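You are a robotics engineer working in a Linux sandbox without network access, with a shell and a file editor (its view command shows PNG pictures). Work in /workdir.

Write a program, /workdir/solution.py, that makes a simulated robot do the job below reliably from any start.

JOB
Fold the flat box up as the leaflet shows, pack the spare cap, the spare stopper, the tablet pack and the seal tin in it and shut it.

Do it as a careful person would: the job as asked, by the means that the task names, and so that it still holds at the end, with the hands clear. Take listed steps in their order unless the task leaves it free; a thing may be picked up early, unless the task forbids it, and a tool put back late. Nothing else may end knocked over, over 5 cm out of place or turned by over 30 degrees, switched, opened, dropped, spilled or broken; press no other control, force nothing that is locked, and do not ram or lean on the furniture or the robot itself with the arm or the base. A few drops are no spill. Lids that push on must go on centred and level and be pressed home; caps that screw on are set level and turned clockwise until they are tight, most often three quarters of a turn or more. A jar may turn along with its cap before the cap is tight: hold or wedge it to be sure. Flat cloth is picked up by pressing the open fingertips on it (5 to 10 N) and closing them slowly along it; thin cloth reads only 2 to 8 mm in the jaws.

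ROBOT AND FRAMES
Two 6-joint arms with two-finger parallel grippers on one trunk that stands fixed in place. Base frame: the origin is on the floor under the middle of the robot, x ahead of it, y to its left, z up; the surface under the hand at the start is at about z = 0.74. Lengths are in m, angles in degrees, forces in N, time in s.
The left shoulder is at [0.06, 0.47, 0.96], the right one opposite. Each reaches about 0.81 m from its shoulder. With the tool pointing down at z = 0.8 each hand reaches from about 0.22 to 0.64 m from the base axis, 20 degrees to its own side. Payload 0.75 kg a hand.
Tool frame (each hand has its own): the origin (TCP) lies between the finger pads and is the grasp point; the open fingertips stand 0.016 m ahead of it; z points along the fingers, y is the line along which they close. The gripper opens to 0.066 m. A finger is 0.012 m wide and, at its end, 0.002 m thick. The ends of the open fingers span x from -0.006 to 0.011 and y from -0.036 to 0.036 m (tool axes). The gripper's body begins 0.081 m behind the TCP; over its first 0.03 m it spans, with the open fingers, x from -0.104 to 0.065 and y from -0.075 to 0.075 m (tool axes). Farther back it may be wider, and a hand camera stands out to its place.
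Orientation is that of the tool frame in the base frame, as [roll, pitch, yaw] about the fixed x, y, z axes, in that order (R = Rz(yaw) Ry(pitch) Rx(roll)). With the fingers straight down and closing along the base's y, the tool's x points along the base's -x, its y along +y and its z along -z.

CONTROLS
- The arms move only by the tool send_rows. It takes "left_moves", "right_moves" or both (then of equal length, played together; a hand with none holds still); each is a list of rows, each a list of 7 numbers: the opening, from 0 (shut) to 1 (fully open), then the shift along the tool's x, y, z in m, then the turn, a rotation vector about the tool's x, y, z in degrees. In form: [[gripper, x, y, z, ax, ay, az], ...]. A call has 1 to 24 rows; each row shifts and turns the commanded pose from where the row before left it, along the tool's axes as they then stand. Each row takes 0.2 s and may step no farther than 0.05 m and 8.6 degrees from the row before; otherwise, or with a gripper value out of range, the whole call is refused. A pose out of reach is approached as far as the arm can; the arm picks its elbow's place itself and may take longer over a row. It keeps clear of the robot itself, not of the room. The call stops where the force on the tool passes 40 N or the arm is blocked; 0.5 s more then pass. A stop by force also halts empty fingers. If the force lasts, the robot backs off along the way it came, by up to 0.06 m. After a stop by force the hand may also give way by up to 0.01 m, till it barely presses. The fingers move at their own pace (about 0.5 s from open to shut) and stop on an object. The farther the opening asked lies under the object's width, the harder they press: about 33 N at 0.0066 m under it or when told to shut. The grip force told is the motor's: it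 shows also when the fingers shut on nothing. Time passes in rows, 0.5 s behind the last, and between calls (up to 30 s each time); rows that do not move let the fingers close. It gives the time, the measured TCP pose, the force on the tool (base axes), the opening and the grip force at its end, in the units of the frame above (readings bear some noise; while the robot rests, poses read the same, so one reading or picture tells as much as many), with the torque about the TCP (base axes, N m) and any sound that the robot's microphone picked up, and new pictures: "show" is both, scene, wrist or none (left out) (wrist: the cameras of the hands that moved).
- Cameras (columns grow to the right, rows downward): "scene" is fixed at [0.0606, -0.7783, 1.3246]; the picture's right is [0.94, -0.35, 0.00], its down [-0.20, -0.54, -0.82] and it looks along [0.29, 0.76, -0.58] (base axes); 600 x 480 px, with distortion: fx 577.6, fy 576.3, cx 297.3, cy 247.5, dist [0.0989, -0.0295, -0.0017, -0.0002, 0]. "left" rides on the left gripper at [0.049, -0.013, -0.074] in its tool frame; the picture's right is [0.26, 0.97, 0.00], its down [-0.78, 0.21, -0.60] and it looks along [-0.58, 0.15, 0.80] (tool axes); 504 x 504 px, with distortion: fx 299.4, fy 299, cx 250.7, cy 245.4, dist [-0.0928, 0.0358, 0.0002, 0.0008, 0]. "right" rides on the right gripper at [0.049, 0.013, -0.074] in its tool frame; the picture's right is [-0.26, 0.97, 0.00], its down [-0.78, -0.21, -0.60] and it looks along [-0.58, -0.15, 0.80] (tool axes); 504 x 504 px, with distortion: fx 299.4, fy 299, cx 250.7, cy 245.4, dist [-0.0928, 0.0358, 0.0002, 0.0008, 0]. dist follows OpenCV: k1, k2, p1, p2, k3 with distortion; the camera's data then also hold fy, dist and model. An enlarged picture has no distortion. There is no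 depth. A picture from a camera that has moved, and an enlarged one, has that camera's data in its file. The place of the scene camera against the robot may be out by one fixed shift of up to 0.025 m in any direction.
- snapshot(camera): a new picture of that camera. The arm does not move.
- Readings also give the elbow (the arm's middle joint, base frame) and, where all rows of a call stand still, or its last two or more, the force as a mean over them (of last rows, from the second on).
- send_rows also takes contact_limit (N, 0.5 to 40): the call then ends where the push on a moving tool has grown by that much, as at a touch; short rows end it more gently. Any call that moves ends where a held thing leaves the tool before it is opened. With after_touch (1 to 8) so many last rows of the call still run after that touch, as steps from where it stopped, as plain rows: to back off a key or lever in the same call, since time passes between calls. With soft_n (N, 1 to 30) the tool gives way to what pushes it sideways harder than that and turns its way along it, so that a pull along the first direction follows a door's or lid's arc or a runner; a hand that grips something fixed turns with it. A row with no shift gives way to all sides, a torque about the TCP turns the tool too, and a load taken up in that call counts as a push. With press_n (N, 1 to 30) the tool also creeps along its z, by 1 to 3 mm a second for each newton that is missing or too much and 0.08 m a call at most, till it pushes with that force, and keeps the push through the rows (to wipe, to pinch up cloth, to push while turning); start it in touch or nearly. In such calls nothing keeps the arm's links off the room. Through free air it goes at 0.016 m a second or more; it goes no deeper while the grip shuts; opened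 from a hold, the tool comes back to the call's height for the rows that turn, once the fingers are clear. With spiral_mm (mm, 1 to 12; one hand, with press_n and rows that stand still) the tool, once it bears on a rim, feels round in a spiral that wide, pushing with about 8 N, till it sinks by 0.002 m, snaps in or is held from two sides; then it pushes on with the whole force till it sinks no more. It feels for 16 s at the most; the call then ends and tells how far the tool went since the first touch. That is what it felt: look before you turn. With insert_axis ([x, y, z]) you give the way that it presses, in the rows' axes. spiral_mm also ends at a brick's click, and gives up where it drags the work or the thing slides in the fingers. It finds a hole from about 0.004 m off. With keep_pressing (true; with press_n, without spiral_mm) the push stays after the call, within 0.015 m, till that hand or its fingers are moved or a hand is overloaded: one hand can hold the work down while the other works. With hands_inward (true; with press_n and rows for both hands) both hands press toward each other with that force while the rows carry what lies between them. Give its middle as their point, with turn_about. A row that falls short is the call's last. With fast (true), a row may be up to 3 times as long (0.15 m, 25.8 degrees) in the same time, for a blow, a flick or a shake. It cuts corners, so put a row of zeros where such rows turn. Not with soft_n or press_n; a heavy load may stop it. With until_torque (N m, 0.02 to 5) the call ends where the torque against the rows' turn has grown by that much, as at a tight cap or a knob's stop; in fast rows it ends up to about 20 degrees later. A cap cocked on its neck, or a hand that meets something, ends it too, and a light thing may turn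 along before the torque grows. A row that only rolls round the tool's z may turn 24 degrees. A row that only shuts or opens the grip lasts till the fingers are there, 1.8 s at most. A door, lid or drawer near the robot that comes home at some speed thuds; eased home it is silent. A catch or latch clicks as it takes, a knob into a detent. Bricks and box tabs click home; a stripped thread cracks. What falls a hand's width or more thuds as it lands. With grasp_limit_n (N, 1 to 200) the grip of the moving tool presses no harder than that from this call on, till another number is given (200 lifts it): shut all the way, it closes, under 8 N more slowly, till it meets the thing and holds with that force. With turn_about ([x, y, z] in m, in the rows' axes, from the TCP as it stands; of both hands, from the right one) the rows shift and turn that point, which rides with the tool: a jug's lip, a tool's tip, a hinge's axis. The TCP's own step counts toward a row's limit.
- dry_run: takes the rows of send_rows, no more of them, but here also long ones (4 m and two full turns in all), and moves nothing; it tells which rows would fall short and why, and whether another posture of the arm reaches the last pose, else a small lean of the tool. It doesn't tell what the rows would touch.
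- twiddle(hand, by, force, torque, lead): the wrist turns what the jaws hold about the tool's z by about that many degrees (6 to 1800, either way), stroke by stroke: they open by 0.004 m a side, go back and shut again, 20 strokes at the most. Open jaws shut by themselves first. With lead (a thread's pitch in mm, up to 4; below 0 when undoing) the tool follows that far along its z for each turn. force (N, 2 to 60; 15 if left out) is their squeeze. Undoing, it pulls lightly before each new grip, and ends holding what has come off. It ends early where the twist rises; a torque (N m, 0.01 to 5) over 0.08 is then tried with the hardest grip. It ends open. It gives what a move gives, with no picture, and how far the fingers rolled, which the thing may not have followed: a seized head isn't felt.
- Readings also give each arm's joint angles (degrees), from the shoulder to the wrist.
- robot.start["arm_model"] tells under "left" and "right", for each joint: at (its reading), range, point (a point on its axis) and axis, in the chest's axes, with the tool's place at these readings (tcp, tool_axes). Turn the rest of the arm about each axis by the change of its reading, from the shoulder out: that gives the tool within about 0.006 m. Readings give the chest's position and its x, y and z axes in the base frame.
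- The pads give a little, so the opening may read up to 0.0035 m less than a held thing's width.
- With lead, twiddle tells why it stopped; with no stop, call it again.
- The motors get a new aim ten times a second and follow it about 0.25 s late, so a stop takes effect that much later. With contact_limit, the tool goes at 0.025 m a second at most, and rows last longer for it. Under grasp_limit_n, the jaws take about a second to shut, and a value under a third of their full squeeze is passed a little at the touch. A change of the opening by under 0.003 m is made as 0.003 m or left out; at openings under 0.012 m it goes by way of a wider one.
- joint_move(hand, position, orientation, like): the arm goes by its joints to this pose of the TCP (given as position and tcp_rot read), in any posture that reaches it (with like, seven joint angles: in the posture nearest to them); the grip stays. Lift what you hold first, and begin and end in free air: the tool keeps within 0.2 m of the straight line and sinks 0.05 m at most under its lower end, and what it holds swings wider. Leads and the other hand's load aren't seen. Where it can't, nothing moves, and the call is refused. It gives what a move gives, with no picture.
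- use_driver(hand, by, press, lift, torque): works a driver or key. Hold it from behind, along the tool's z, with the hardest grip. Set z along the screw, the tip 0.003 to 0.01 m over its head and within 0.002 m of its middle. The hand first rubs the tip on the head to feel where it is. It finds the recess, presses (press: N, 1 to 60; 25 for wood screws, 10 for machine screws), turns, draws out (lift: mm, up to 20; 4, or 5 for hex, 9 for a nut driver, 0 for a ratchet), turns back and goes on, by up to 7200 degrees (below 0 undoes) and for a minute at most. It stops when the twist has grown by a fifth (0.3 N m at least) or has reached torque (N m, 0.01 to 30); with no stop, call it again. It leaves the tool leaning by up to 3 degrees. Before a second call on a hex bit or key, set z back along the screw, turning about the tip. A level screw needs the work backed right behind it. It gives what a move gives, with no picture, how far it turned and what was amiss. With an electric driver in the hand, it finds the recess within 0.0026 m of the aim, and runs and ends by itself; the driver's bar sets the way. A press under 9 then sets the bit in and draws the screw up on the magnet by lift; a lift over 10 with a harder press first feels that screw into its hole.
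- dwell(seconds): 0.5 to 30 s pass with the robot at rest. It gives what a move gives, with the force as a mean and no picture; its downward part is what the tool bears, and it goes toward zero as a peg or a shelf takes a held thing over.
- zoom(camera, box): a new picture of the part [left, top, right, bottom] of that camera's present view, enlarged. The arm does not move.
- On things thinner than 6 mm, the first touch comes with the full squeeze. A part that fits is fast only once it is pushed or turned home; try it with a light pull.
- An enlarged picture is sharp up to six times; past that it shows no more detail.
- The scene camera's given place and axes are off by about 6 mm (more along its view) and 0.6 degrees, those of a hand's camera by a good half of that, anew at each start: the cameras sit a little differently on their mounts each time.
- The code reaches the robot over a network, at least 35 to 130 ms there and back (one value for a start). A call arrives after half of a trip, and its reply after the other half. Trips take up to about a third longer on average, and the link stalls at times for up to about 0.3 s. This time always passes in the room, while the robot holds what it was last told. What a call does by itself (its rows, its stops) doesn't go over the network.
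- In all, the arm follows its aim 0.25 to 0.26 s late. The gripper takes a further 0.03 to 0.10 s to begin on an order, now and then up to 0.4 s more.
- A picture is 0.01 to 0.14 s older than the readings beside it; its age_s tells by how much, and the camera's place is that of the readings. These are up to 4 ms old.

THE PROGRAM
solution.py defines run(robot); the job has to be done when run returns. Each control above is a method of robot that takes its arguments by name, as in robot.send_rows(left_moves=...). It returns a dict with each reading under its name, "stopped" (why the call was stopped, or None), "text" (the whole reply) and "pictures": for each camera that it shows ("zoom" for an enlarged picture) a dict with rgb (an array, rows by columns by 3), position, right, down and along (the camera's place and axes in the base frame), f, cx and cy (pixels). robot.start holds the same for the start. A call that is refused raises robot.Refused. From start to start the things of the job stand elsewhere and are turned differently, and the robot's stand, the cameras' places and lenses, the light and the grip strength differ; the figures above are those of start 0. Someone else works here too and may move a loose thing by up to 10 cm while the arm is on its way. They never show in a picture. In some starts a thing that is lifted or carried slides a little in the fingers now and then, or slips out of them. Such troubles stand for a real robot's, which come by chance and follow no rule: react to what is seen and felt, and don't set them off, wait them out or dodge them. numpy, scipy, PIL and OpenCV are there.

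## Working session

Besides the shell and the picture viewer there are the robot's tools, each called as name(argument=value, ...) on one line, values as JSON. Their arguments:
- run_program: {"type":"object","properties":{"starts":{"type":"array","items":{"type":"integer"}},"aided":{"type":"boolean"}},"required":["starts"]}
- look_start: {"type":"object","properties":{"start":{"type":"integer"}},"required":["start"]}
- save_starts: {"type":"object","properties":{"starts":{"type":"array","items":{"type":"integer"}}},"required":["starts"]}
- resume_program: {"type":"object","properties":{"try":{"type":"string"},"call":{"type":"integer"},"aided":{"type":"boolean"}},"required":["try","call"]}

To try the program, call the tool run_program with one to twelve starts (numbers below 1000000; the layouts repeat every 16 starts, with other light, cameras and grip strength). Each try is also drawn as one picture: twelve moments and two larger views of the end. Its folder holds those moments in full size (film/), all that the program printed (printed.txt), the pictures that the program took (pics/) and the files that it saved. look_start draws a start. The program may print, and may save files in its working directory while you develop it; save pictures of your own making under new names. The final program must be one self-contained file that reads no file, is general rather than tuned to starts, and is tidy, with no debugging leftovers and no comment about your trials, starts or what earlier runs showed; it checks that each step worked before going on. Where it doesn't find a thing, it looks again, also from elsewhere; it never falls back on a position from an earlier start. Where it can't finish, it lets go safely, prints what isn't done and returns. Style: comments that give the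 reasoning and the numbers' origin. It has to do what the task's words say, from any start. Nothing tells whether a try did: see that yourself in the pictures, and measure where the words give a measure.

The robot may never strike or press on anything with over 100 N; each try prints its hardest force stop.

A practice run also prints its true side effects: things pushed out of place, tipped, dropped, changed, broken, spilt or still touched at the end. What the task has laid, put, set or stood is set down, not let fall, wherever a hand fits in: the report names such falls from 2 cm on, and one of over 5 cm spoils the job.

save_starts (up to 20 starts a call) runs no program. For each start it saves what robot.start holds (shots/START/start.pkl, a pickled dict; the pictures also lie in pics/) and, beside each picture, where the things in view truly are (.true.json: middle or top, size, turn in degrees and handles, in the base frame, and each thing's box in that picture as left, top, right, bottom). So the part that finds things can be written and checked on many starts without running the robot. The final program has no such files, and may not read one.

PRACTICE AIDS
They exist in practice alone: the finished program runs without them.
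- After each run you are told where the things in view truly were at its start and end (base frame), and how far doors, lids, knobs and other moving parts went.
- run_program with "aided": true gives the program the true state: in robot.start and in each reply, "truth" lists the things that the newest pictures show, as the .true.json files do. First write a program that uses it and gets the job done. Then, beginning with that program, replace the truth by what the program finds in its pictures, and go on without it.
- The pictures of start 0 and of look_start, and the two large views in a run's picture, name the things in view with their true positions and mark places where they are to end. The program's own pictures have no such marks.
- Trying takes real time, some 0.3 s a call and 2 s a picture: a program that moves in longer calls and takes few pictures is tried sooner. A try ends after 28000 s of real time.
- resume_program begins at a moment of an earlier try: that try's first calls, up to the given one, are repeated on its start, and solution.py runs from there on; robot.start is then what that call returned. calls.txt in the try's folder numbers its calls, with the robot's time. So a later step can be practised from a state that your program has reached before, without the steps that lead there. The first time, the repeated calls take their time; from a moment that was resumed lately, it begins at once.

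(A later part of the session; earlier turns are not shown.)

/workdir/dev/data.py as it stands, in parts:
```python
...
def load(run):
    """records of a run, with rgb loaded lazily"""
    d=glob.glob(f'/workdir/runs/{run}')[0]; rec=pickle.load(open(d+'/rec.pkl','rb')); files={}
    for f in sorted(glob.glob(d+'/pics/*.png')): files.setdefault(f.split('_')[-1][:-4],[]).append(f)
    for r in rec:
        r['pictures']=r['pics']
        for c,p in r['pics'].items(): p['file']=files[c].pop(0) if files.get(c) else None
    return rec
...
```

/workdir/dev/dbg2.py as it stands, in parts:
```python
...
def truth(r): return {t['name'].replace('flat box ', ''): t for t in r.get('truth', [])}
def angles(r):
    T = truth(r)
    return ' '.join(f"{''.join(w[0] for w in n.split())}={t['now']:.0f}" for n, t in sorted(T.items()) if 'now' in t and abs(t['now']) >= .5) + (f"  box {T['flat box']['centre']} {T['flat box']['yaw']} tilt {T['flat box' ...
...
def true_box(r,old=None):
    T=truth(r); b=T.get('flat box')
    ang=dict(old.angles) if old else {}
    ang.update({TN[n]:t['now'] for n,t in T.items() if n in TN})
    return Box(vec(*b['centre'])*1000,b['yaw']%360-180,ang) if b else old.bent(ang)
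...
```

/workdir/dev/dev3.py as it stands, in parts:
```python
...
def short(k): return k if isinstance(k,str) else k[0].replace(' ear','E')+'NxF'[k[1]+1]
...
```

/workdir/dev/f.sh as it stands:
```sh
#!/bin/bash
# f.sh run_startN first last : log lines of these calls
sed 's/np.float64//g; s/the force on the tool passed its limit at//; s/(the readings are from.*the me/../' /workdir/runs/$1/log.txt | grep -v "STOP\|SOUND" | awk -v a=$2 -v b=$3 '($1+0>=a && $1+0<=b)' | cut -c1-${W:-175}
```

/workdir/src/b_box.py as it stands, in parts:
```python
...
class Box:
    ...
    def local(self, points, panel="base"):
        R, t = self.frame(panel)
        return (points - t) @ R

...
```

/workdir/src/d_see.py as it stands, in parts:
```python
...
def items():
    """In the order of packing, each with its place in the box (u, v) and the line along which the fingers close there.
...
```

```bash
cd /workdir; dev/f.sh 069_start2 644 700 | cut -c1-260; echo; for s in 0 1 13; do echo == $s; grep -n "holding" -A14 runs/069_start$s/log.txt | cut -c1-230; done
```

```text
646 LOOK [403.   37.3] 0.4 top=86(91) inner=93(88) back=44 lid=1 wingN=105(98)
650 holding |  | d 1,-2 1 | l -42,69,31 e 1,-2,-2 F 3,-8,2 w9
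653 up | lid=9 | d 1,-1 0 | l -42,69,31 e 1,-2,-2 F 3,-4,3 w9
654 44 | back=91 lid=42 | d 1,-1 0 | l -42,69,31 e 1,-2,-2 F 3,-3,4 w9 r 3,9,137 e 3,-3,5 F -9,-11,1 w64
655 46 | lid=46 backEF=90 | d -0,-1 0 | l -42,69,31 e 1,-1,-2 F 3,-4,3 w9 r -1,-34,84 e -1,2,-0 F 1,1,5 w65
658 left off |  | d -0,-1 1 | l -43,201,97 e -0,0,4 F 3,-6,-4 w19 r -2,-35,84 e -2,2,-1 F 2,1,6 w65
659 67 | lid=66 | d 1,1 1 | l -43,201,97 e -0,1,4 F 3,-6,-4 w19 r -0,-28,65 e -0,0,-0 F -8,-8,4 w56
662 LOOK [404.4  37.8] 1.1 lid=69(66) wingN=105(98)
664 near |  | d -0,1 1 | l -1,77,85 e -1,1,0 F -6,4,3 w34 r -2,-28,65 e 0,1,-0 F -2,-3,4 w56
665 touch | flap=73 | d -0,1 1 | l 1,72,80 e 1,1,0 F -6,5,4 w34 r -2,-28,65 e 0,1,-1 F -2,-3,3 w56
666 half | lid=70 flap=97 | d -0,0 1 | l -1,62,70 e -1,-4,-2 F -6,5,5 w34 r -2,-25,64 e -2,2,-0 F -9,-11,2 w56
667 clamped | flap=104 | d 2,0 1 | l -3,61,65 e -3,-1,-2 F -4,11,5 w34 r 0,-26,63 e 0,2,0 F -9,-18,2 w55
668 down | lid=74 flap=106 | d 4,1 1 | l 1,62,51 e 1,-0,0 F -1,10,-5 w28 r 3,-23,60 e 3,3,4 F -8,-20,4 w54
669 in | flap=82 | d 5,3 1 | l 2,75,56 e 2,-1,2 F 6,-3,-7 w28 r 3,-21,59 e 3,4,6 F -6,-8,6 w54
672 pressed | flap=62 backEN=91 | d 5,3 1 | l 0,107,93 e 0,-3,3 F 6,-2,-5 w28 r 3,-20,59 e 3,4,13 F -8,-11,18 w53
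679 LOOK [405.9  73.2] 1.2 back=58(67) lid=63(44) flap=79(62) wingN=105(98)
683 holding | inner=92 back=50 lid=44 backEN=90 backEF=88 | d -1,-1 1 | l -42,70,33 e 1,-1,0 F 3,-5,4 w9
686 up | back=78 lid=58 | d -1,-1 1 | l -42,70,33 e 1,-1,0 F 3,-3,4 w9 r 3,7,134 e 3,-3,1 F -10,-11,1 w66
687 44 |  | d -1,-1 1 | l -42,70,33 e 1,-1,0 F 3,-5,4 w9 r 4,10,134 e 4,-2,2 F -9,-11,0 w66
688 46 | back=91 lid=48 backEF=90 | d -1,-1 1 | l -42,70,33 e 1,-1,-0 F 2,-3,4 w9 r 0,-31,93 e 0,5,9 F -1,-3,16 w64
691 left off | top=88 | d -1,-0 1 | l -41,197,95 e 2,-4,2 F 3,-6,-4 w19 r 2,-31,93 e 2,5,9 F -1,-2,15 w64
692 67 | lid=59 | d -1,2 1 | l -42,198,95 e 1,-3,2 F 2,-6,-5 w19 r 3,-24,75 e 3,4,9 F -7,-8,11 w56
695 LOOK [407.   74.7] 1.8 lid=60 flap=79(61) wingN=105(98)
697 near | flap=68 | d -1,0 -0 | l 2,66,103 e 2,1,1 F -6,4,5 w34 r 2,-25,74 e 3,4,9 F -4,-3,11 w56
698 touch | flap=83 | d -1,0 -0 | l 2,61,98 e 2,1,0 F -5,5,5 w34 r 2,-25,74 e 3,4,9 F -4,-6,12 w56
699 half | flap=91 | d -1,1 -0 | l 2,61,79 e 2,-5,7 F -3,8,11 w31 r 2,-23,72 e 2,4,9 F -11,-17,12 w55
700 clamped | lid=61 backEN=94 backEF=94 | d -1,0 1 | l 3,62,77 e 3,-0,10 F -12,21,22 w30 r 2,-23,72 e 2,4,10 F -8,-19,11 w54

== 0
104:552 holding |  | d 2,-2 1 | l -41,69,33 e 2,-2,0 F 3,-5,5 w9
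105-555 up | lid=9 | d 1,-1 1 | l -42,69,33 e 1,-1,0 F 2,-3,3 w9
106-556 44 | back=91 lid=43 | d 1,-1 1 | l -42,69,33 e 1,-1,0 F 2,-4,3 w9 r 1,9,136 e 1,-3,4 F -6,-10,1 w64
107-557 46 | lid=45 backEN=90 | d 1,-1 1 | l -42,70,33 e 1,-1,0 F 2,-3,5 w9 r -3,-38,84 e -3,-2,-0 F 1,-0,5 w64
108-560 left off |  | d 2,-1 1 | l -43,199,93 e 0,-2,0 F 3,-5,-4 w18 r -3,-39,83 e -3,-2,-1 F -0,0,4 w64
109-561 67 | lid=67 | d 3,2 1 | l -43,199,93 e -0,-1,0 F 4,-5,-5 w18 r -1,-29,65 e -1,-1,-1 F -6,-7,5 w55
110-564 LOOK [401.6  48. ] -1.4 lid=69 wingN=108(99)
111-566 near |  | d 0,2 -1 | l 1,78,86 e 1,1,2 F -5,2,4 w34 r -4,-28,64 e -1,-0,-1 F -2,-4,4 w55
112-567 touch | lid=69 flap=66 | d 1,1 -1 | l 2,72,79 e 2,0,1 F -6,3,4 w34 r -4,-28,64 e -1,0,-2 F -2,-4,3 w55
113-568 half | lid=71 flap=90 | d 0,1 -1 | l 0,64,72 e 0,-2,-0 F -5,6,4 w34 r -4,-26,64 e -4,2,-0 F -8,-12,3 w55
114-569 clamped | flap=104 | d 0,0 -1 | l -4,60,65 e -4,-2,-2 F -6,11,6 w34 r -5,-26,62 e -5,2,0 F -6,-15,1 w56
115-570 down | lid=79 flap=107 | d 1,0 -1 | l -3,61,48 e -3,-1,-3 F 1,9,-7 w27 r -3,-24,56 e -3,2,1 F -8,-17,3 w54
116-571 in | back=86 lid=87 flap=90 | d -1,3 -1 | l -1,74,53 e -1,-2,-1 F 7,-3,-7 w28 r -5,-24,53 e -5,1,-1 F -6,-8,5 w53
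117-574 pressed | lid=95 flap=84 | d -1,2 -1 | l 0,107,91 e 0,-3,1 F 4,-1,-6 w28 r -5,-24,44 e -5,1,-2 F -6,-7,8 w53
118-581 LOOK [399.8  51.8] -1.7 back=89 lid=91(95) flap=85 wingN=108(98)
== 1
106:545 holding | inner=94 | d 1,0 -0 | l -45,71,33 e -2,0,-0 F -1,1,8 w9
107-548 up | lid=9 | d 1,0 -0 | l -45,71,33 e -2,0,-0 F -0,1,7 w9
108-549 44 | back=91 lid=42 | d 1,0 -0 | l -45,71,33 e -2,0,-0 F -1,1,8 w9 r 4,11,139 e 4,-1,7 F -7,-7,2 w66
109-550 46 | lid=45 backEN=90 backEF=90 | d 1,0 -0 | l -45,71,33 e -2,0,-0 F -1,1,7 w9 r -0,-35,84 e -0,2,0 F 0,0,3 w66
110-553 left off | top=85 | d 1,0 -0 | l -42,196,95 e 1,-5,2 F 4,-6,-5 w19 r -0,-35,84 e -0,1,-0 F 1,0,4 w66
111-554 67 | lid=64 | d 2,3 -0 | l -42,197,95 e 1,-4,2 F 2,-6,-4 w19 r 2,-25,66 e 2,3,1 F -7,-6,5 w56
112-557 LOOK [402.9  43.3] 0.8 lid=66 wingN=106(98)
113-559 near |  | d -2,2 -1 | l -0,76,92 e -0,1,-1 F -5,3,5 w34 r -3,-27,66 e 2,3,0 F -3,-2,4 w56
114-560 touch | lid=66 flap=63 | d -2,2 -1 | l 0,73,87 e 0,2,0 F -6,4,4 w34 r -3,-27,66 e 2,3,-0 F -2,-1,3 w56
115-561 half | lid=72 flap=89 | d -3,3 0 | l -1,67,71 e -1,1,-1 F -5,6,6 w34 r -3,-24,63 e -3,4,-1 F -7,-10,2 w54
116-562 clamped | lid=70 flap=105 | d -1,2 0 tilt 1 | l -5,62,63 e -5,0,-4 F -7,13,6 w34 r -1,-23,64 e -1,4,2 F -7,-18,2 w55
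117-563 down | lid=77 flap=107 | d -1,2 0 tilt 1 | l -5,63,47 e -5,1,-4 F -0,9,-7 w28 r -1,-21,58 e -1,5,3 F -8,-17,2 w55
118-564 in | back=86 lid=84 flap=91 | d -3,5 -1 | l -1,76,54 e -1,-0,0 F 6,-3,-8 w28 r -4,-22,55 e -4,3,1 F -9,-9,5 w54
119-567 pressed | lid=95 flap=84 | d -3,5 -1 | l -2,110,91 e -2,0,1 F 4,-2,-7 w28 r -4,-21,44 e -4,3,-2 F -5,-5,6 w52
120-574 LOOK [399.8  47.5] 0.6 back=89 lid=91(95) flap=85 wingN=106(97)
== 13
109:595 holding | inner=94 | d 1,-2 0 | l -42,70,33 e 1,-1,0 F 1,-2,6 w9
110-598 up | back=91 lid=9 | d 1,-2 0 | l -42,70,33 e 1,-1,0 F 1,-2,6 w9
111-599 44 | lid=43 | d 1,-2 0 | l -42,70,33 e 1,-1,0 F 1,-3,7 w9 r 1,9,134 e 1,-3,3 F -7,-8,2 w64
112-600 46 | lid=48 backEF=90 | d 1,-2 0 | l -42,70,33 e 1,-1,0 F 0,-2,7 w9 r -3,-36,81 e -3,0,-3 F 0,0,5 w65
113-603 left off | top=85 flap=59 | d 2,-2 1 | l -41,199,95 e 2,-1,2 F 3,-6,-5 w19 r -2,-37,81 e -2,-1,-4 F -0,1,5 w65
114-604 67 | lid=66 | d 2,0 1 | l -41,200,95 e 2,-1,2 F 2,-6,-4 w19 r -1,-29,65 e -1,-1,-0 F -7,-6,5 w56
115-607 LOOK [397.2  43. ] 3.2 lid=69 wingN=105(97)
116-609 near | lid=68 | d -0,1 0 | l -1,76,86 e -1,-0,1 F -5,3,4 w34 r -5,-28,64 e -1,-1,-1 F -4,-3,3 w56
117-610 touch | flap=67 | d -0,1 0 | l 2,73,81 e 2,1,1 F -5,5,5 w34 r -5,-28,64 e -1,-1,-2 F -3,-4,2 w55
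118-611 half | back=89 lid=72 flap=86 | d -0,-0 0 | l 1,66,71 e 1,-0,-1 F -3,5,5 w34 r -6,-27,63 e -6,1,-1 F -8,-10,2 w56
119-612 clamped | back=91 flap=102 | d -0,-0 0 | l -1,61,65 e -1,-1,-2 F -4,12,5 w34 r -6,-25,62 e -6,2,-0 F -9,-14,2 w56
120-613 down | lid=79 flap=107 | d -0,1 -1 | l -1,62,49 e -1,0,-2 F 1,9,-8 w28 r -6,-22,56 e -6,3,1 F -8,-17,2 w55
121-614 in | back=86 lid=86 flap=90 | d -0,3 -1 | l 0,75,55 e 0,-1,1 F 5,-3,-7 w28 r -6,-23,53 e -6,2,-1 F -8,-7,6 w54
122-617 pressed | lid=95 flap=84 | d -0,3 -1 | l 0,109,93 e 0,-1,3 F 4,-2,-6 w28 r -6,-22,43 e -6,2,-2 F -6,-6,10 w52
123-624 LOOK [394.   43.4] 2.7 back=88 lid=91(95) flap=85 wingN=105(97)
```

```bash
cd /workdir; cat dev/dev3.py | head -150; cat dev/data.py; cat dev/mk.sh; ls runs/069_start2 | head -30; dev/f.sh 069_start2 560 646
```

```text
import sys,base64,time
FAKE=False; AID=False
def short(k): return k if isinstance(k,str) else k[0].replace(' ear','E')+'NxF'[k[1]+1]
class Dev(Job):
    off=None; shown={}; looks=[]; marks={}
    def __init__(s,robot):
        if STATE: robot.start={**robot.start,'pictures':{h:dict(position=[0,0,0],right=[1,0,0],down=[0,1,0],along=[0,0,1]) for h in HANDS}}
        super().__init__(robot)
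    def tbox(s):
        "true box in the calibrated frame"
        s.tb=b=true_box(s.robot.rec[-1],getattr(s,'tb',None))
        if s.off is None: return b
        return Box(s.off[0]+rot_z(rad(s.off[2]))@(b.centre-s.off[1]),b.yaw+s.off[2],b.angles)
    def take(s,r):
        super().take(r)
        if 'truth' in r: s.tbox()
    def note(s,t):
        if isinstance(t,Calibration):
            if 'truth' in s.robot.start: T=true_box(s.robot.start); s.off=(s.box.centre,T.centre,s.box.yaw-T.yaw)
            E=t.misfit(t.state,t.sightings)
            return log(s.robot.n,'cal',len(E),'chi',max(norm(x[4]@e) for x,e in zip(t.sightings,E)).round(1),'blank',s.box.centre[:2],round(s.box.yaw,1),'front',s.table.front,'back',s.far_limit([-300,-150,0,150,300]),[(i.name[-3:],i.place[:2].round().tolist()) for i in s.items])
        if t[0]=='LOOK': return 0 if FAKE else s.looked(*t[1:])
        if FAKE: return log('   ',t) if t[0] in('arrange','trouble') else 0
        if 'truth' not in s.robot.start: return log(s.robot.n,t)
        if s.table: s.mark(s.robot.n,True)
        b=s.tbox(); a=b.angles; new={k:v for k,v in a.items() if abs(v-s.shown.get(k,0))>=1.5}; s.shown={**s.shown,**new}
        f=lambda v:','.join(f'{x:.0f}' for x in v); W=s.box.frame()[0].T; d=s.box.local(b.centre)
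        log(s.robot.n,t,'|',' '.join(f"{short(k)}={v:.0f}" for k,v in new.items()),f'| d {f(d[:2])} {b.yaw-s.box.yaw:.0f}',*(['tilt',t] if (t:=truth(s.robot.rec[-1]).get('flat box',{}).get('tilt')) else []),'|',
            ' '.join(f"{h[0]} {f(s.box.local(k.point()))} e {f(W@(k.point()-k.goal.p))} F {f(W@k.force)} w{k.width:.0f}" for h,k in s.arms.items() if k.point()[2]<TABLE+150))
    def looked(s,box,doubts,guesses,reach):
        T=s.tbox() if 'truth' in s.robot.start else None
        pk=lambda b:b and (b.centre,b.yaw,b.angles)
        s.looks.append(dict(n=s.robot.n,call=len(s.robot.rec)-1,guess=pk(guesses[0]),guesses=[pk(g) for g in guesses],reach=reach,true=pk(T),box=pk(box),doubts=list(doubts),errors={h:a.errors for h,a in s.arms.items()},mount={h:(a.mount,a.shoulder) for h,a in s.arms.items()})); pickle.dump(s.looks,open('looks.pkl','wb'))
        if box is None: return log(s.robot.n,'LOOK failed')
        old,s.box=s.box,box; s.mark(s.robot.n,True); s.box=old
        log(s.robot.n,'LOOK',box.centre[:2],round(box.yaw,1),' '.join(f'{short(k)}={box.angles[k]:.0f}'+(f'({T.angles[k]:.0f})' if T and abs(T.angles[k]-box.angles[k])>2 else '') for k in HINGES if k in doubts or T and abs(T.angles[k]-box.angles[k])>5),
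            *(['POSE OFF',(box.centre-T.centre)[:2],round(box.yaw-T.yaw,1)] if T and (norm(box.centre-T.centre)>3 or abs(box.yaw-T.yaw)>1.5) else []))
    def mark(s,name,quiet=False):
        if FAKE: return
        st=dict(arms={h:{**vars(a),'goal':vars(a.goal)} for h,a in s.arms.items()},box=(s.box.centre,s.box.yaw,s.box.angles),off=s.off,
                table={**vars(s.table),'free':np.packbits(s.table.free)},items=[(i.place,i.yaw) for i in s.items],tb=(s.tb.centre,s.tb.yaw,s.tb.angles) if hasattr(s,'tb') else None)
        if quiet: s.marks[name]=pickle.dumps((s.robot.n,st)); return
        pickle.dump((s.robot.n,st),open(f'mark_{name}.pkl','wb')); log('MARK',name,s.robot.n)
    def restore(s,blob):
        s.robot.n,st=pickle.loads(blob)
        for h,a in st['arms'].items(): vars(s.arms[h]).update(a); s.arms[h].goal=Pose(**a['goal'])
        s.box=Box(*st['box']); s.off=st['off']; s.table=Table.__new__(Table); vars(s.table).update(st['table']); s.table.free=np.unpackbits(s.table.free).reshape(GRID.shape[:2]); s.far_limit=s.table.far_limit
        if st['tb']: s.tb=Box(*st['tb'])
        for i,(p,y) in zip(s.items,st['items']): i.place,i.yaw=p,y
    def steps(s,first='survey',last=None):
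        if STATE: s.restore(base64.b64decode(STATE))
        L=[f.__name__ for f,_ in STEPS]
        for name in L[L.index(first):L.index(last or L[-1])+1]:
            log('==',name); getattr(s,name)(); s.mark(name)
    def fine(s,t,keys=FRONT):
        a=s.tbox().angles; s.note((t,)+tuple(round(a[k],1) for k in keys))
    def stepwise(s,keys=FRONT,when=lambda poses,pace:True):
        "from now on each pose of a move is a call of its own, and is logged"
        move=s.move
        def split(hand,poses,pace=30,**o):
            if not isinstance(poses,list) or not when(poses,pace): return move(hand,poses,pace,**o)
            for p in poses:
                move(hand,p,pace,**{**o,'rest':0}); a=s.arms[hand]; b=s.tbox(); f=lambda v:','.join(f'{x:.1f}' for x in v)
                log(s.robot.n,'   ',f([b.angles[k] for k in keys]),'tips',f(b.local(a.point((0,-a.width/2,TIP)))[1:]),'|',f(b.local(a.point((0,a.width/2,TIP)))[1:]),f'w {a.width:.1f}/{p.g:.1f} f',s.reading[hand+'_finger_force'],'F',f(b.frame()[0].T@a.force),'box',f(s.box.local(b.centre)[:2]),'tilt',truth(s.robot.rec[-1]).get('flat box',{}).get('tilt'))
        s.move=split
import sys,pickle,glob,cv2,numpy as np,os
sys.path.insert(0,'/workdir')
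import solution as S
from solution import *
def load(run):
    """records of a run, with rgb loaded lazily"""
    d=glob.glob(f'/workdir/runs/{run}')[0]; rec=pickle.load(open(d+'/rec.pkl','rb')); files={}
    for f in sorted(glob.glob(d+'/pics/*.png')): files.setdefault(f.split('_')[-1][:-4],[]).append(f)
    for r in rec:
        r['pictures']=r['pics']
        for c,p in r['pics'].items(): p['file']=files[c].pop(0) if files.get(c) else None
    return rec
def shot(r,c): p=r['pics'][c]; return {**p,'rgb':cv2.imread(p['file'])[...,::-1]}
def overlay(pic,rgb,box,scale=1):
    im=cv2.resize(np.ascontiguousarray(rgb[...,::-1]),None,fx=scale,fy=scale,interpolation=cv2.INTER_CUBIC); P,A,_,B=box.contours(pic.eye)
    for u,b in zip((pic.pixels(P)+.5)*scale-.5,B):
        if abs(u).max()<3000: cv2.circle(im,(int(u[0]*16),int(u[1]*16)),12,(0,255,0) if b else (0,0,255),-1,cv2.LINE_AA,4)
    return im
def sheet(ims,cols,h,out='/tmp/m.png'):
    ims=[cv2.resize(im,(int(im.shape[1]*h/im.shape[0]),h),interpolation=cv2.INTER_AREA) for im in ims]
    rows=[np.hstack(ims[i:i+cols]) for i in range(0,len(ims),cols)]; W=max(r.shape[1] for r in rows)
    cv2.imwrite(out,np.vstack([np.pad(r,((0,0),(0,W-r.shape[1]),(0,0))) for r in rows]))
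#!/bin/bash
# mk.sh exp.py [markfile]: program + development layer + experiment -> solution.py
cd /workdir
cat src/*.py dev/dbg2.py dev/dev3.py > solution.py
[ -n "$2" ] && echo "STATE='$(base64 -w0 $2)'" >> solution.py
cat dev/$1 >> solution.py
python3 -c "import ast;ast.parse(open('solution.py').read())"
calls.txt
film
film.png
log.txt
looks.pkl
mark_back.pkl
mark_clear_table.pkl
mark_ears.pkl
mark_fill.pkl
mark_flap.pkl
mark_front.pkl
mark_sides.pkl
mark_survey.pkl
mark_wings.pkl
marks.pkl
pics
printed.txt
rec.pkl
solution.py
563 LOOK [402.9  35.9] 0.1 top=86(91) inner=93(88) back=14(12) lid=0 wingN=105(98)
571 held | back=91 flap=62 | d 1,1 1 | l -2,-4,5 e -2,1,-0 F -1,1,12 w29
578 LOOK [403.3  38.7] 0.6 top=86(91) inner=93(88) back=43 lid=1 wingN=105(98)
585 ('tablet pack', 'gripped', 41.0, array([ 2. , -0.1])) | back=44 lid=0 | d -0,-2 0 | r -71,-471,5 e 1,2,-2 F -1,-1,4 w41
602 ('seal tin', 'gripped', 48.6, array([-0.1,  0.9])) |  | d -0,-2 0 | r 102,-472,5 e 2,2,-2 F 1,-0,3 w49
618 ('spare cap', 'gripped', 49.0, array([2.2, 0.6])) |  | d -0,-2 0 | l 44,394,0 e -2,1,-7 F 3,-0,6 w49
632 ('spare stopper', 'gripped', 37.8, array([ 0. , -0.6])) |  | d 1,-2 0 | l 151,393,5 e -1,-2,-2 F 0,-0,5 w38
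646 LOOK [403.   37.3] 0.4 top=86(91) inner=93(88) back=44 lid=1 wingN=105(98)
```

```bash
cd /workdir; cat dev/dbg2.py; grep -n "def items" -B22 -A14 src/*.py | cut -c1-200; cd dev; python3 - <<'E'
from data import *
for run,ns in (('069_start2',(640,646,659,668,672)),('069_start0',(548,561,570)),('069_start1',(541,563)),('069_start13',(591,613))):
    rec=load(run); tb=None
    print(run,len(rec))
    seen={}
    for i,r in enumerate(rec):
        tb=true_box(r,tb); T=truth(r)
        for k,v in T.items(): seen[k]=(i,v)
        if i in ns:
            print(i,{short(k):round(v,1) for k,v in tb.angles.items()})
            for k,(j,v) in seen.items():
                if k in('spare cap','spare stopper','tablet pack','seal tin'):
                    p=np.array(v.get('middle',v.get('top')))*1000
                    print('    ',j,k,tb.local(p).round(1),v.get('turn'),round(tb.yaw,1),v.get('tilt'))
E
```

```text
# ---- development only
import pickle
_LOG = []
def log(*a):
    if not _LOG: _LOG.append(open('log.txt', 'w'))
    print(*a, file=_LOG[0], flush=True)
np.set_printoptions(precision=1, suppress=True, linewidth=170)
def truth(r): return {t['name'].replace('flat box ', ''): t for t in r.get('truth', [])}
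def angles(r):
    T = truth(r)
    return ' '.join(f"{''.join(w[0] for w in n.split())}={t['now']:.0f}" for n, t in sorted(T.items()) if 'now' in t and abs(t['now']) >= .5) + (f"  box {T['flat box']['centre']} {T['flat box']['yaw']} tilt {T['flat box']['tilt']}" if 'flat box' in T else '')
MAXSTOPS = 99
class Quit(BaseException): pass
class Spy:
    def __init__(s, robot): s._r = robot; s.start = robot.start; s.Refused = robot.Refused; s.n = 0; s.rec = []; s.keep('start', {}, robot.start)
    def keep(s, name, kw, r):
        d = {k: v for k, v in r.items() if k not in ('pictures', 'text')}; d['call'] = name; d['n'] = s.n; d['kw'] = kw
        d['pics'] = {c: {k: v for k, v in p.items() if k != 'rgb'} for c, p in r.get('pictures', {}).items()}; s.rec.append(d)
    def __getattr__(s, name):
        def f(**kw):
            r = getattr(s._r, name)(**kw); s.n += 1; s.keep(name, kw, r)
            if r.get('stopped'):
                log('   STOP', s.n, r['stopped'][:110]); s.stops = s.__dict__.get('stops', 0) + 1
                if s.stops > MAXSTOPS: raise Quit()
            for k in r:
                if 'sound' in k or 'heard' in k: log('   SOUND', s.n, k, r[k])
            return r
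        return f
    def save(s): pickle.dump(s.rec, open('rec.pkl', 'wb'))
TN={'front wall':'front','wall top':'top','inner wall':'inner','back wall':'back','lid':'lid','lid flap':'flap'}
for _s,_n in((FAR,'left'),(NEAR,'right')):
    TN.update({_n+' side':('side',_s),_n+' front ear':('front ear',_s),_n+' back ear':('back ear',_s),_n+' lid wing':('wing',_s)})
def true_box(r,old=None):
    T=truth(r); b=T.get('flat box')
    ang=dict(old.angles) if old else {}
    ang.update({TN[n]:t['now'] for n,t in T.items() if n in TN})
    return Box(vec(*b['centre'])*1000,b['yaw']%360-180,ang) if b else old.bent(ang)
STATE=None
def run(robot):
    robot=Spy(robot)
    try: main(robot)
    except Quit: pass
    except Exception:
        import traceback; log(''.join(l for l in traceback.format_exc().splitlines(1) if '^^' not in l and '~~' not in l)[-420:])
    finally: robot.save(); pickle.dump(Dev.marks,open('marks.pkl','wb'))
src/d_see.py-291-            if not 400 < cv2.contourArea(outline) * CELL ** 2 < 9000:
src/d_see.py-292-                continue
src/d_see.py-293-            blob = cv2.fillConvexPoly(np.zeros_like(mask), cv2.convexHull(outline), 1)
src/d_see.py-294-            share = 1 - self.solid[:, 2].mean() / (picture.eye[2] - TABLE)
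src/d_see.py-295-            foot = GRID[blob > 0].mean(0) * share + (picture.eye * LEVEL + TABLE * UP) * (1 - share)
src/d_see.py-296-            around = np.abs(picture.evidence())[cv2.dilate(blob, disc(21)) > cv2.dilate(blob, disc(12))]
src/d_see.py-297-            if (np.abs(picture.pixels(foot) - picture.middle) > 235).any() or around.mean() < 0.5:
src/d_see.py-298-                continue
src/d_see.py-299-            shadows = {yaw: picture.shadow([foot + self.solid @ rot_z(rad(yaw)).T]) for yaw in range(0, 1 if self.round else 180, 2)}
src/d_see.py-300-            misfits = {yaw: 1 - (shadow & blob).sum() / (shadow | blob).sum() for yaw, shadow in shadows.items()}
src/d_see.py-301-            yaw = min(misfits, key=misfits.get)
src/d_see.py-302-            found.append((misfits[yaw], foot, yaw))
src/d_see.py-303-        return [f for f in found if f[0] < 0.3]
src/d_see.py-304-
src/d_see.py-305-    def update(self, pictures, reach=1000):
src/d_see.py-306-        """Takes the best sighting within `reach` of where the thing was; returns whether there was one."""
src/d_see.py-307-        found = [f for picture in pictures for f in self.find(picture) if self.place is None or norm(f[1] - self.place) < reach]
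src/d_see.py-308-        if found:
src/d_see.py-309-            _, self.place, self.yaw = min(found, key=lambda f: f[0])
src/d_see.py-310-        return bool(found)
src/d_see.py-311-
src/d_see.py-312-
src/d_see.py:313:def items():
src/d_see.py-314-    """In the order of packing, each with its place in the box (u, v) and the line along which the fingers close there.
src/d_see.py-315-
src/d_see.py-316-    The places leave 10 mm between the things, and room at the walls for the fingers, the wings and the flap.
src/d_see.py-317-    """
src/d_see.py-318-    return [Item("tablet pack", 75, 42, 20, lambda p: (p.greenness > 0.25) & (p.warmth < 0.8), (-38, -29), 90),
src/d_see.py-319-            Item("seal tin", 50, 50, 19, lambda p: (p.greenness > 0.22) & (p.warmth > 1.3), (40, -28), 0, low=19, inset=5.5),
src/d_see.py-320-            Item("spare cap", 50, 50, 24, lambda p: (p.warmth < -0.3) & (np.abs(p.greenness) < 0.25), (-36, 26), 0),
src/d_see.py-321-            Item("spare stopper", 39, 39, 26, lambda p: (p.light < -0.4) & (np.abs(p.warmth - 0.45) < 0.27) & (p.greenness < 0.2),
src/d_see.py-322-                 (36, 28), 0, low=23, inset=2.5)]
069_start2 791
640 {'front': 89.3, 'top': 91.2, 'inner': 87.9, 'back': 43.3, 'lid': 0.4, 'flap': 61.7, 'sideN': 89.1, 'frontEN': 89.5, 'backEN': 89.7, 'wingN': 98.1, 'sideF': 89.3, 'frontEF': 89.5, 'backEF': 85.3, 'wingF': 100.6}Traceback (most recent call last):
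  File "<stdin>", line 13, in <module>
TypeError: unsupported operand type(s) for *: 'NoneType' and 'int'
```

```bash
cd /workdir/dev; python3 - <<'E'
from data import *
for run,ns in (('069_start2',(646,668,672)),('069_start0',(548,570)),('069_start1',(541,563)),('069_start13',(591,613))):
    rec=load(run); tb=None
    print(run,len(rec))
    seen={}
    for i,r in enumerate(rec):
        tb=true_box(r,tb); T=truth(r)
        for k,v in T.items(): seen[k]=(i,v)
        if i in ns:
            print(i,' '.join(f'{short(k)}={v:.1f}' for k,v in tb.angles.items()))
            for k,(j,v) in seen.items():
                if any(w in k for w in('cap','stopper','pack','tin')):
                    p=np.array(v.get('centre') or v.get('top') or v.get('middle'))*1000
                    print('    ',j,k,tb.local(p).round(1),v.get('yaw'),round(tb.yaw,1),v.get('tilt'))
print(seen['tablet pack'])
E
```

```text
069_start2 791
646 front=89.3 top=91.2 inner=87.9 back=43.3 lid=0.4 flap=61.7 sideN=89.1 frontEN=89.5 backEN=89.7 wingN=98.1 sideF=89.3 frontEF=89.5 backEF=85.3 wingF=100.6
     646 spare cap [-39.5  28.7  15. ] 120.0 1.0 0
     646 spare stopper [31.5 29.5 16. ] -93.0 1.0 0
     646 tablet pack [-45.5 -26.2  13. ] 1.0 1.0 0
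     646 seal tin [ 35.5 -27.6  12. ] -65.0 1.0 0
668 front=90.6 top=89.3 inner=89.7 back=90.6 lid=74.4 flap=106.3 sideN=89.2 frontEN=90.0 backEN=91.1 wingN=98.1 sideF=89.3 frontEF=90.0 backEF=90.9 wingF=100.5
     668 spare cap [-39.1  27.4  15. ] 121.0 2.0 0
     668 spare stopper [31.  27.9 16. ] -92.0 2.0 0
     668 tablet pack [-45.  -26.4  13. ] 2.0 2.0 0
     668 seal tin [ 35.  -28.2  13. ] -64.0 2.0 0
672 front=89.3 top=89.3 inner=89.8 back=90.7 lid=75.0 flap=62.0 sideN=89.2 frontEN=89.5 backEN=91.3 wingN=98.8 sideF=89.3 frontEF=89.5 backEF=90.8 wingF=100.5
     672 spare cap [-39.   28.4  15. ] 121.0 2.0 0
     672 spare stopper [31.  28.9 16. ] -92.0 2.0 0
     672 tablet pack [-45.  -26.4  13. ] 2.0 2.0 0
     672 seal tin [ 35.  -28.2  12. ] -65.0 2.0 0
069_start0 582
548 front=89.3 top=90.4 inner=88.6 back=43.5 lid=0.5 flap=58.8 sideN=89.2 frontEN=89.5 backEN=86.1 wingN=98.9 sideF=89.2 frontEF=89.5 backEF=89.4 wingF=100.7
     548 spare cap [-34.1  30.8  15. ] -18.0 -2.0 0
     548 spare stopper [38.1 26.3 16. ] 156.0 -2.0 0
     548 tablet pack [-41.  -29.4  13. ] 0.0 -2.0 0
     548 seal tin [ 36.  -27.8  12. ] -72.0 -2.0 0
570 front=90.6 top=88.6 inner=90.5 back=90.6 lid=79.1 flap=107.4 sideN=89.1 frontEN=90.0 backEN=90.1 wingN=98.8 sideF=89.2 frontEF=90.0 backEF=90.1 wingF=100.6
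     570 spare cap [-35.1  30.8  15. ] -17.0 -2.0 0
     570 spare stopper [38.1 27.3 16. ] 157.0 -2.0 0
     570 tablet pack [-41.  -30.4  13. ] 1.0 -2.0 0
     570 seal tin [ 37.  -26.7  13. ] -72.0 -2.0 0
069_start1 575
541 front=89.3 top=86.9 inner=92.1 back=43.5 lid=0.5 flap=56.2 sideN=88.9 frontEN=89.5 backEN=86.7 wingN=97.9 sideF=88.9 frontEF=89.5 backEF=87.0 wingF=100.6
     541 spare cap [-41.5  30.7  15. ] -61.0 1.0 0
     541 spare stopper [32.5 29.4 16. ] 169.0 1.0 0
     541 tablet pack [-42.5 -27.3  13. ] -179.0 1.0 0
     541 seal tin [ 35.5 -26.6  12. ] 9.0 1.0 0
563 front=90.6 top=85.3 inner=93.7 back=90.6 lid=77.1 flap=107.1 sideN=88.9 frontEN=90.4 backEN=90.1 wingN=97.8 sideF=88.9 frontEF=90.3 backEF=90.1 wingF=100.5
     563 spare cap [-5.8 34.2 16. ] -47.0 2.0 1
     563 spare stopper [38.1 29.7 17. ] 166.0 2.0 1
     563 tablet pack [-42.  -27.6  15. ] -178.0 2.0 1
     563 seal tin [ 36.1 -26.3  14. ] 10.0 2.0 1
069_start13 625
591 front=89.3 top=86.5 inner=92.5 back=43.3 lid=0.4 flap=61.0 sideN=88.9 frontEN=89.5 backEN=88.1 wingN=97.3 sideF=88.9 frontEF=89.5 backEF=85.6 wingF=100.6
     591 spare cap [-37.9  31.3  15. ] -101.0 2.0 0
     591 spare stopper [32.  28.9 16. ] 26.0 2.0 0
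     591 tablet pack [-43.1 -29.5  13. ] -179.0 2.0 0
     591 seal tin [ 34.  -28.2  12. ] -27.0 2.0 0
613 front=90.5 top=84.5 inner=94.4 back=90.6 lid=78.8 flap=106.7 sideN=88.9 frontEN=89.5 backEN=90.1 wingN=97.3 sideF=88.9 frontEF=90.2 backEF=90.0 wingF=100.6
     613 spare cap [-36.9  32.3  15. ] -101.0 2.0 0
     613 spare stopper [33.1 30.9 16. ] 27.0 2.0 0
     613 tablet pack [-42.1 -29.6  14. ] -178.0 2.0 0
     613 seal tin [ 35.1 -27.2  13. ] -26.0 2.0 0
(624, {'name': 'tablet pack', 'centre': [0.357, 0.011, 0.753], 'size': [0.075, 0.042, 0.02], 'yaw': -178.0, 'tilt': 0, 'foot_top_z': [0.743, 0.763]})
```

```bash
cd /workdir; sed -n 95,238p src/a_core.py
```

```text
def chain(q):
    """Pose of the TCP from the shoulder, and the joints' places and axes."""
    R, p, places, axes = np.eye(3), np.zeros(3), [], []
    for turn, link, a in zip(TURNS, LINKS, q):
        places.append(p)
        axes.append(R[:, 2 if turn is rot_z else 1])
        R = R @ turn(a)
        p = p + R @ link
    return p, R, np.array(places), np.array(axes)


def unchain(p, R, near):
    """Joint angles for a TCP pose from the shoulder, with the wrist's posture nearest to `near`."""
    w = p - HAND * R[:, 2]
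    bend = np.arccos(np.clip((w @ w - UPPER ** 2 - FORE ** 2) / (2 * UPPER * FORE), -1, 1))
    waist = np.arctan2(w[1], w[0])
    lift = np.arctan2(np.hypot(w[0], w[1]), w[2]) - np.arctan2(FORE * np.sin(bend), UPPER + FORE * np.cos(bend))
    W = (rot_z(waist) @ rot_y(lift + bend)).T @ R
    both = [vec(waist, lift - CRANK, bend + CRANK, np.arctan2(s * W[1, 2], s * W[0, 2]),
                s * np.arccos(np.clip(W[2, 2], -1, 1)), np.arctan2(s * W[2, 1], -s * W[2, 0])) for s in (1, -1)]
    return min(both, key=lambda q: np.abs(q - near)[3:5].sum())


def within(q, margin=0):
    return bool((q > Q_LOW + rad(margin)).all() and (q < Q_HIGH - rad(margin)).all())


def sag(q):
    """How far the arm's own weight (about 0.8, 0.7 and 0.9 kg a link) pulls the joints down."""
    p, R, places, _ = chain(q)
    reach = np.hypot(*np.array([0.68 * places[2], places[3], p - 125 * R[:, 2], places[2]])[:, :2].T) / 1000
    mass = vec(0.8, 0.7, 0.9)
    return SAG * 9.81 * vec(0, mass @ reach[:3], mass[1:] @ (reach[1:3] - reach[3]), 0, 0, 0)


class Pose:
    """Where a hand is to be: the point `at` of the tool at p, its axes R, the opening g and a push in N.

    `lead` adds the joints' play to the command; in contact that would turn into force, so there it is off.
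    """

    def __init__(self, p, R, g, at=(0, 0, TIP), push=(0, 0, 0), lead=True):
        self.p, self.R, self.g, self.lead = np.array(p, float), R, float(g), lead
        self.at, self.push = np.array(at, float), np.array(push, float)

    @property
    def tcp(self):
        return self.p - self.R @ self.at

    def but(self, shift=(0, 0, 0), **changes):
        new = Pose(**{**vars(self), **changes})
        new.p = new.p + shift
        return new

    def slack(self, shift=(0, 0, 0), **changes):
        return self.but(shift, push=(0, 0, 0), lead=True, **changes)

    def toward(self, other, t):
        return Pose(self.p + t * (other.p - self.p), self.R @ expm(t * logm(self.R.T @ other.R)),
                    self.g + t * (other.g - self.g), other.at, self.push + t * (other.push - self.push), other.lead)


class Arm:
    """One arm: what its motors read, what it was told, and where its hand truly is."""

    def __init__(self, name, start):
        self.name = name
        self.side = 1 if name == "left" else -1
        self.shoulder = vec(60, 470 * self.side, 0) + 1000 * np.array(start["chest position"])
        # Errors that the pictures reveal: 6 joint zeros, the base's shift and tilt, the camera's shift and turn.
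        self.errors = np.zeros(17)
        self.read(start)
        p, R = self.true()
        shot = start["pictures"][name]
        self.mount = (R.T @ (1000 * np.array(shot["position"]) - p),
                      R.T @ np.column_stack([shot[k] for k in ("right", "down", "along")]))
        self.goal = Pose(p, R, SPAN)
        self.settle()
        # The first command points straight down.
        self.told = (self.told[0], DOWN.copy())

    def settle(self):
        """Takes the command to be where the arm now rests."""
        self.told = chain(self.q - sag(self.q))[:2]
        self.aim, self.heading, self.bias = self.q.copy(), np.zeros(6), np.zeros(6)
        self.goal = Pose(*self.true(), self.goal.g, at=(0, 0, 0))

    def read(self, reading):
        rough = rad(np.delete(reading[self.name + "_joint angles"], 2)) * vec(-self.side, 1, 1, -self.side, 1, -self.side)
        # The pose is read more finely than the joints, so the angles come from it.
        R = Rotation.from_euler("xyz", reading[self.name + "_tcp_rot"], degrees=True).as_matrix()
        q = unchain(1000 * np.array(reading[self.name + "_position"]) - self.shoulder, R, rough)
        self.q = q if np.abs(q - rough).max() < rad(0.6) else rough
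        self.width = 1000 * reading[self.name + "_width"]
        self.force = np.array(reading[self.name + "_contact_force"])

    def true(self, q=None, errors=None):
        """The TCP's true pose for these motor angles."""
        e = self.errors if errors is None else errors
        p, R = chain((self.q if q is None else q) + e[:6])[:2]
        B = expm([e[9], e[10], 0])
        return self.shoulder + e[6:9] + B @ (p + R @ MIDDLE), B @ R

    def camera(self, q=None, errors=None):
        """The hand camera's true place and its axes (right, down, along)."""
        e = self.errors if errors is None else errors
        p, R = self.true(q, e)
        return p + R @ (self.mount[0] + e[11:14]), R @ expm(e[14:]) @ self.mount[1]

    def point(self, at=None):
        p, R = self.true()
        return p + R @ (self.goal.at if at is None else np.array(at, float))

    def balls(self, q, g):
        """Middles and radii of balls that cover the hand and the forearm."""
        p, R = self.true(q)
        finger = FINGER + vec(0, g / 2, 0, 0)
        hand = np.vstack([finger, finger * vec(1, -1, 1, 1), BODY])
        places = chain(q)[2] + self.shoulder
        return np.vstack([p + (hand[:, :3] - MIDDLE) @ R.T, np.linspace(places[2], places[4], 8)]), np.r_[hand[:, 3], [34] * 8]

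    def solve(self, pose, near=vec(0, 0, 0, 0, 1, 0)):
        """Motor angles for a true pose; unless told otherwise, with the forearm rolled as little as can be."""
        e = self.errors
        B = expm([e[9], e[10], 0])
        return unchain(B.T @ (pose.tcp - pose.R @ MIDDLE - self.shoulder - e[6:9]), B.T @ pose.R, near + e[:6]) - e[:6]

    def reaches(self, pose, margin=0):
        return within(self.solve(pose), margin)

    def step(self, q, pose):
        """The step that brings the motors to q: the command leads by the play, the sag and the wanted push."""
        self.heading = np.clip(self.heading + (q - self.aim) / rad(0.15), -1, 1)
        self.aim, self.goal = q, pose
        p, R, places, axes = chain(q)
        lever = np.cross(axes, p + R @ pose.at - places) / 1000
        p0, R0 = self.told
        self.told = p, R = chain(q + self.bias + PLAY * self.heading * pose.lead - sag(q) + lever @ pose.push / GAIN)[:2]
        return p - p0, R0, logm(R0.T @ R)

    def learn(self):
        """In free air, what is left between aim and reading is the command's own offset."""
        if abs(self.aim[4]) > rad(20):
            self.bias += 0.6 * np.clip(self.aim - self.q, -rad(1.5), rad(1.5)) * (np.abs(self.heading) > 0.9)
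```

```bash
cd /workdir; cat dev/trace.py; sed -n 255,292p src/d_see.py
```

```text
"""trace.py run first last hand [mark]: per call state"""
from data import *
rec=load(sys.argv[1]); looks=pickle.load(open(glob.glob(f'/workdir/runs/{sys.argv[1]}/looks.pkl')[0],'rb')); err=looks[0]['errors']
calls=[l.split() for l in open(glob.glob(f'/workdir/runs/{sys.argv[1]}/calls.txt')[0])]
base=looks[0]['n']-looks[0]['call']; b=None
l=looks[0]; old={}
for i,r in enumerate(rec):
    b=true_box(r,b); n=base+i
    if int(sys.argv[2])<=n<=int(sys.argv[3]):
        s=''
        for h in (HANDS if sys.argv[4]=='b' else [x for x in HANDS if x[0]==sys.argv[4]]):
            a=Arm.__new__(Arm); a.name=h; a.side=1 if h=='left' else -1; a.shoulder=vec(60,470*a.side,0)+1000*np.array(rec[0]['chest position']); a.errors=err[h]; a.read(r)
            T0=true_box(rec[l['call']]); L=Box(*l['true']); B=Box(L.centre+rot_z(rad(L.yaw-T0.yaw))@(b.centre-T0.centre),b.yaw+L.yaw-T0.yaw)
            s+=f" {h[0]} {B.local(a.point((0,0,TIP)))} q {deg(a.q).round()} F {B.frame()[0].T@a.force} w {a.width:.0f}"
        print(n,f"{r['clock']:.0f}s",len(r['kw'].get('left_moves',r['kw'].get('right_moves',[]))),s,' '.join(f'{short(k)}={v:.0f}' for k,v in b.angles.items() if abs(v-old.get(k,0))>1),b.centre[:2]); old=dict(b.angles)
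    return cv2.getStructuringElement(cv2.MORPH_ELLIPSE, (2 * int(radius / CELL) + 1,) * 2)


class Table:
    """Which part of the table is free: whatever stands on it hides its blue from every side."""

    def __init__(self, pictures, blank):
        free = sum(cv2.erode(np.uint8(picture.evidence() < -0.5), disc(4)) for picture in pictures) > 0
        free |= (blank.distance(GRID.reshape(-1, 3)) < 1).reshape(free.shape)
        # Holes up to the size of the loose things are closed: those will be moved.
        self.free = cv2.morphologyEx(np.uint8(free), cv2.MORPH_CLOSE, disc(42))
        x, self.y, start = GRID[:, 0, 0], GRID[0, :, 1], int((400 - CORNER[0]) / CELL)
        self.front = np.percentile(x[start - np.cumprod(self.free[start::-1], 0).sum(0).astype(int) + 1][np.abs(self.y) < 330], 60)
        self.back = minimum_filter1d(400 + CELL * np.cumprod(self.free[start:], 0).sum(0), 15)
        self.back[self.back < 440] = 700

    def far_limit(self, y):
        return np.interp(y, self.y, self.back)


class Item:
    """One of the four things.  `colour` picks its pixels, which fill a solid from `low` to its top, `inset` smaller."""

    def __init__(self, name, length, width, height, colour, spot, closing, low=0.0, inset=0.0):
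        self.name, self.width, self.height, self.colour, self.spot, self.closing = name, width, height, colour, spot, closing
        self.round, self.radius = length == width, length / 2 if length == width else np.hypot(length, width) / 2
        ring = ([(width / 2 - inset) * bearing(a) for a in range(0, 360, 20)] if self.round else
                [vec(a * length / 2, b * width / 2, 0) for a in (-1, 1) for b in (-1, 1)])
        self.solid = np.array([p + z * UP for p in ring for z in (low, height)])
        self.place, self.yaw = None, 0.0

    def find(self, picture):
        """(misfit, foot, yaw) for each blob of this colour that has the thing's size and shape."""
        mask = cv2.morphologyEx(np.uint8(picture.sample(self.colour(picture), GRID) > 0.5), cv2.MORPH_CLOSE, disc(4))
        found = []
        for outline in cv2.findContours(cv2.morphologyEx(mask, cv2.MORPH_OPEN, disc(4)), cv2.RETR_EXTERNAL, cv2.CHAIN_APPROX_NONE)[0]:
            if not 400 < cv2.contourArea(outline) * CELL ** 2 < 9000:
                continue
```

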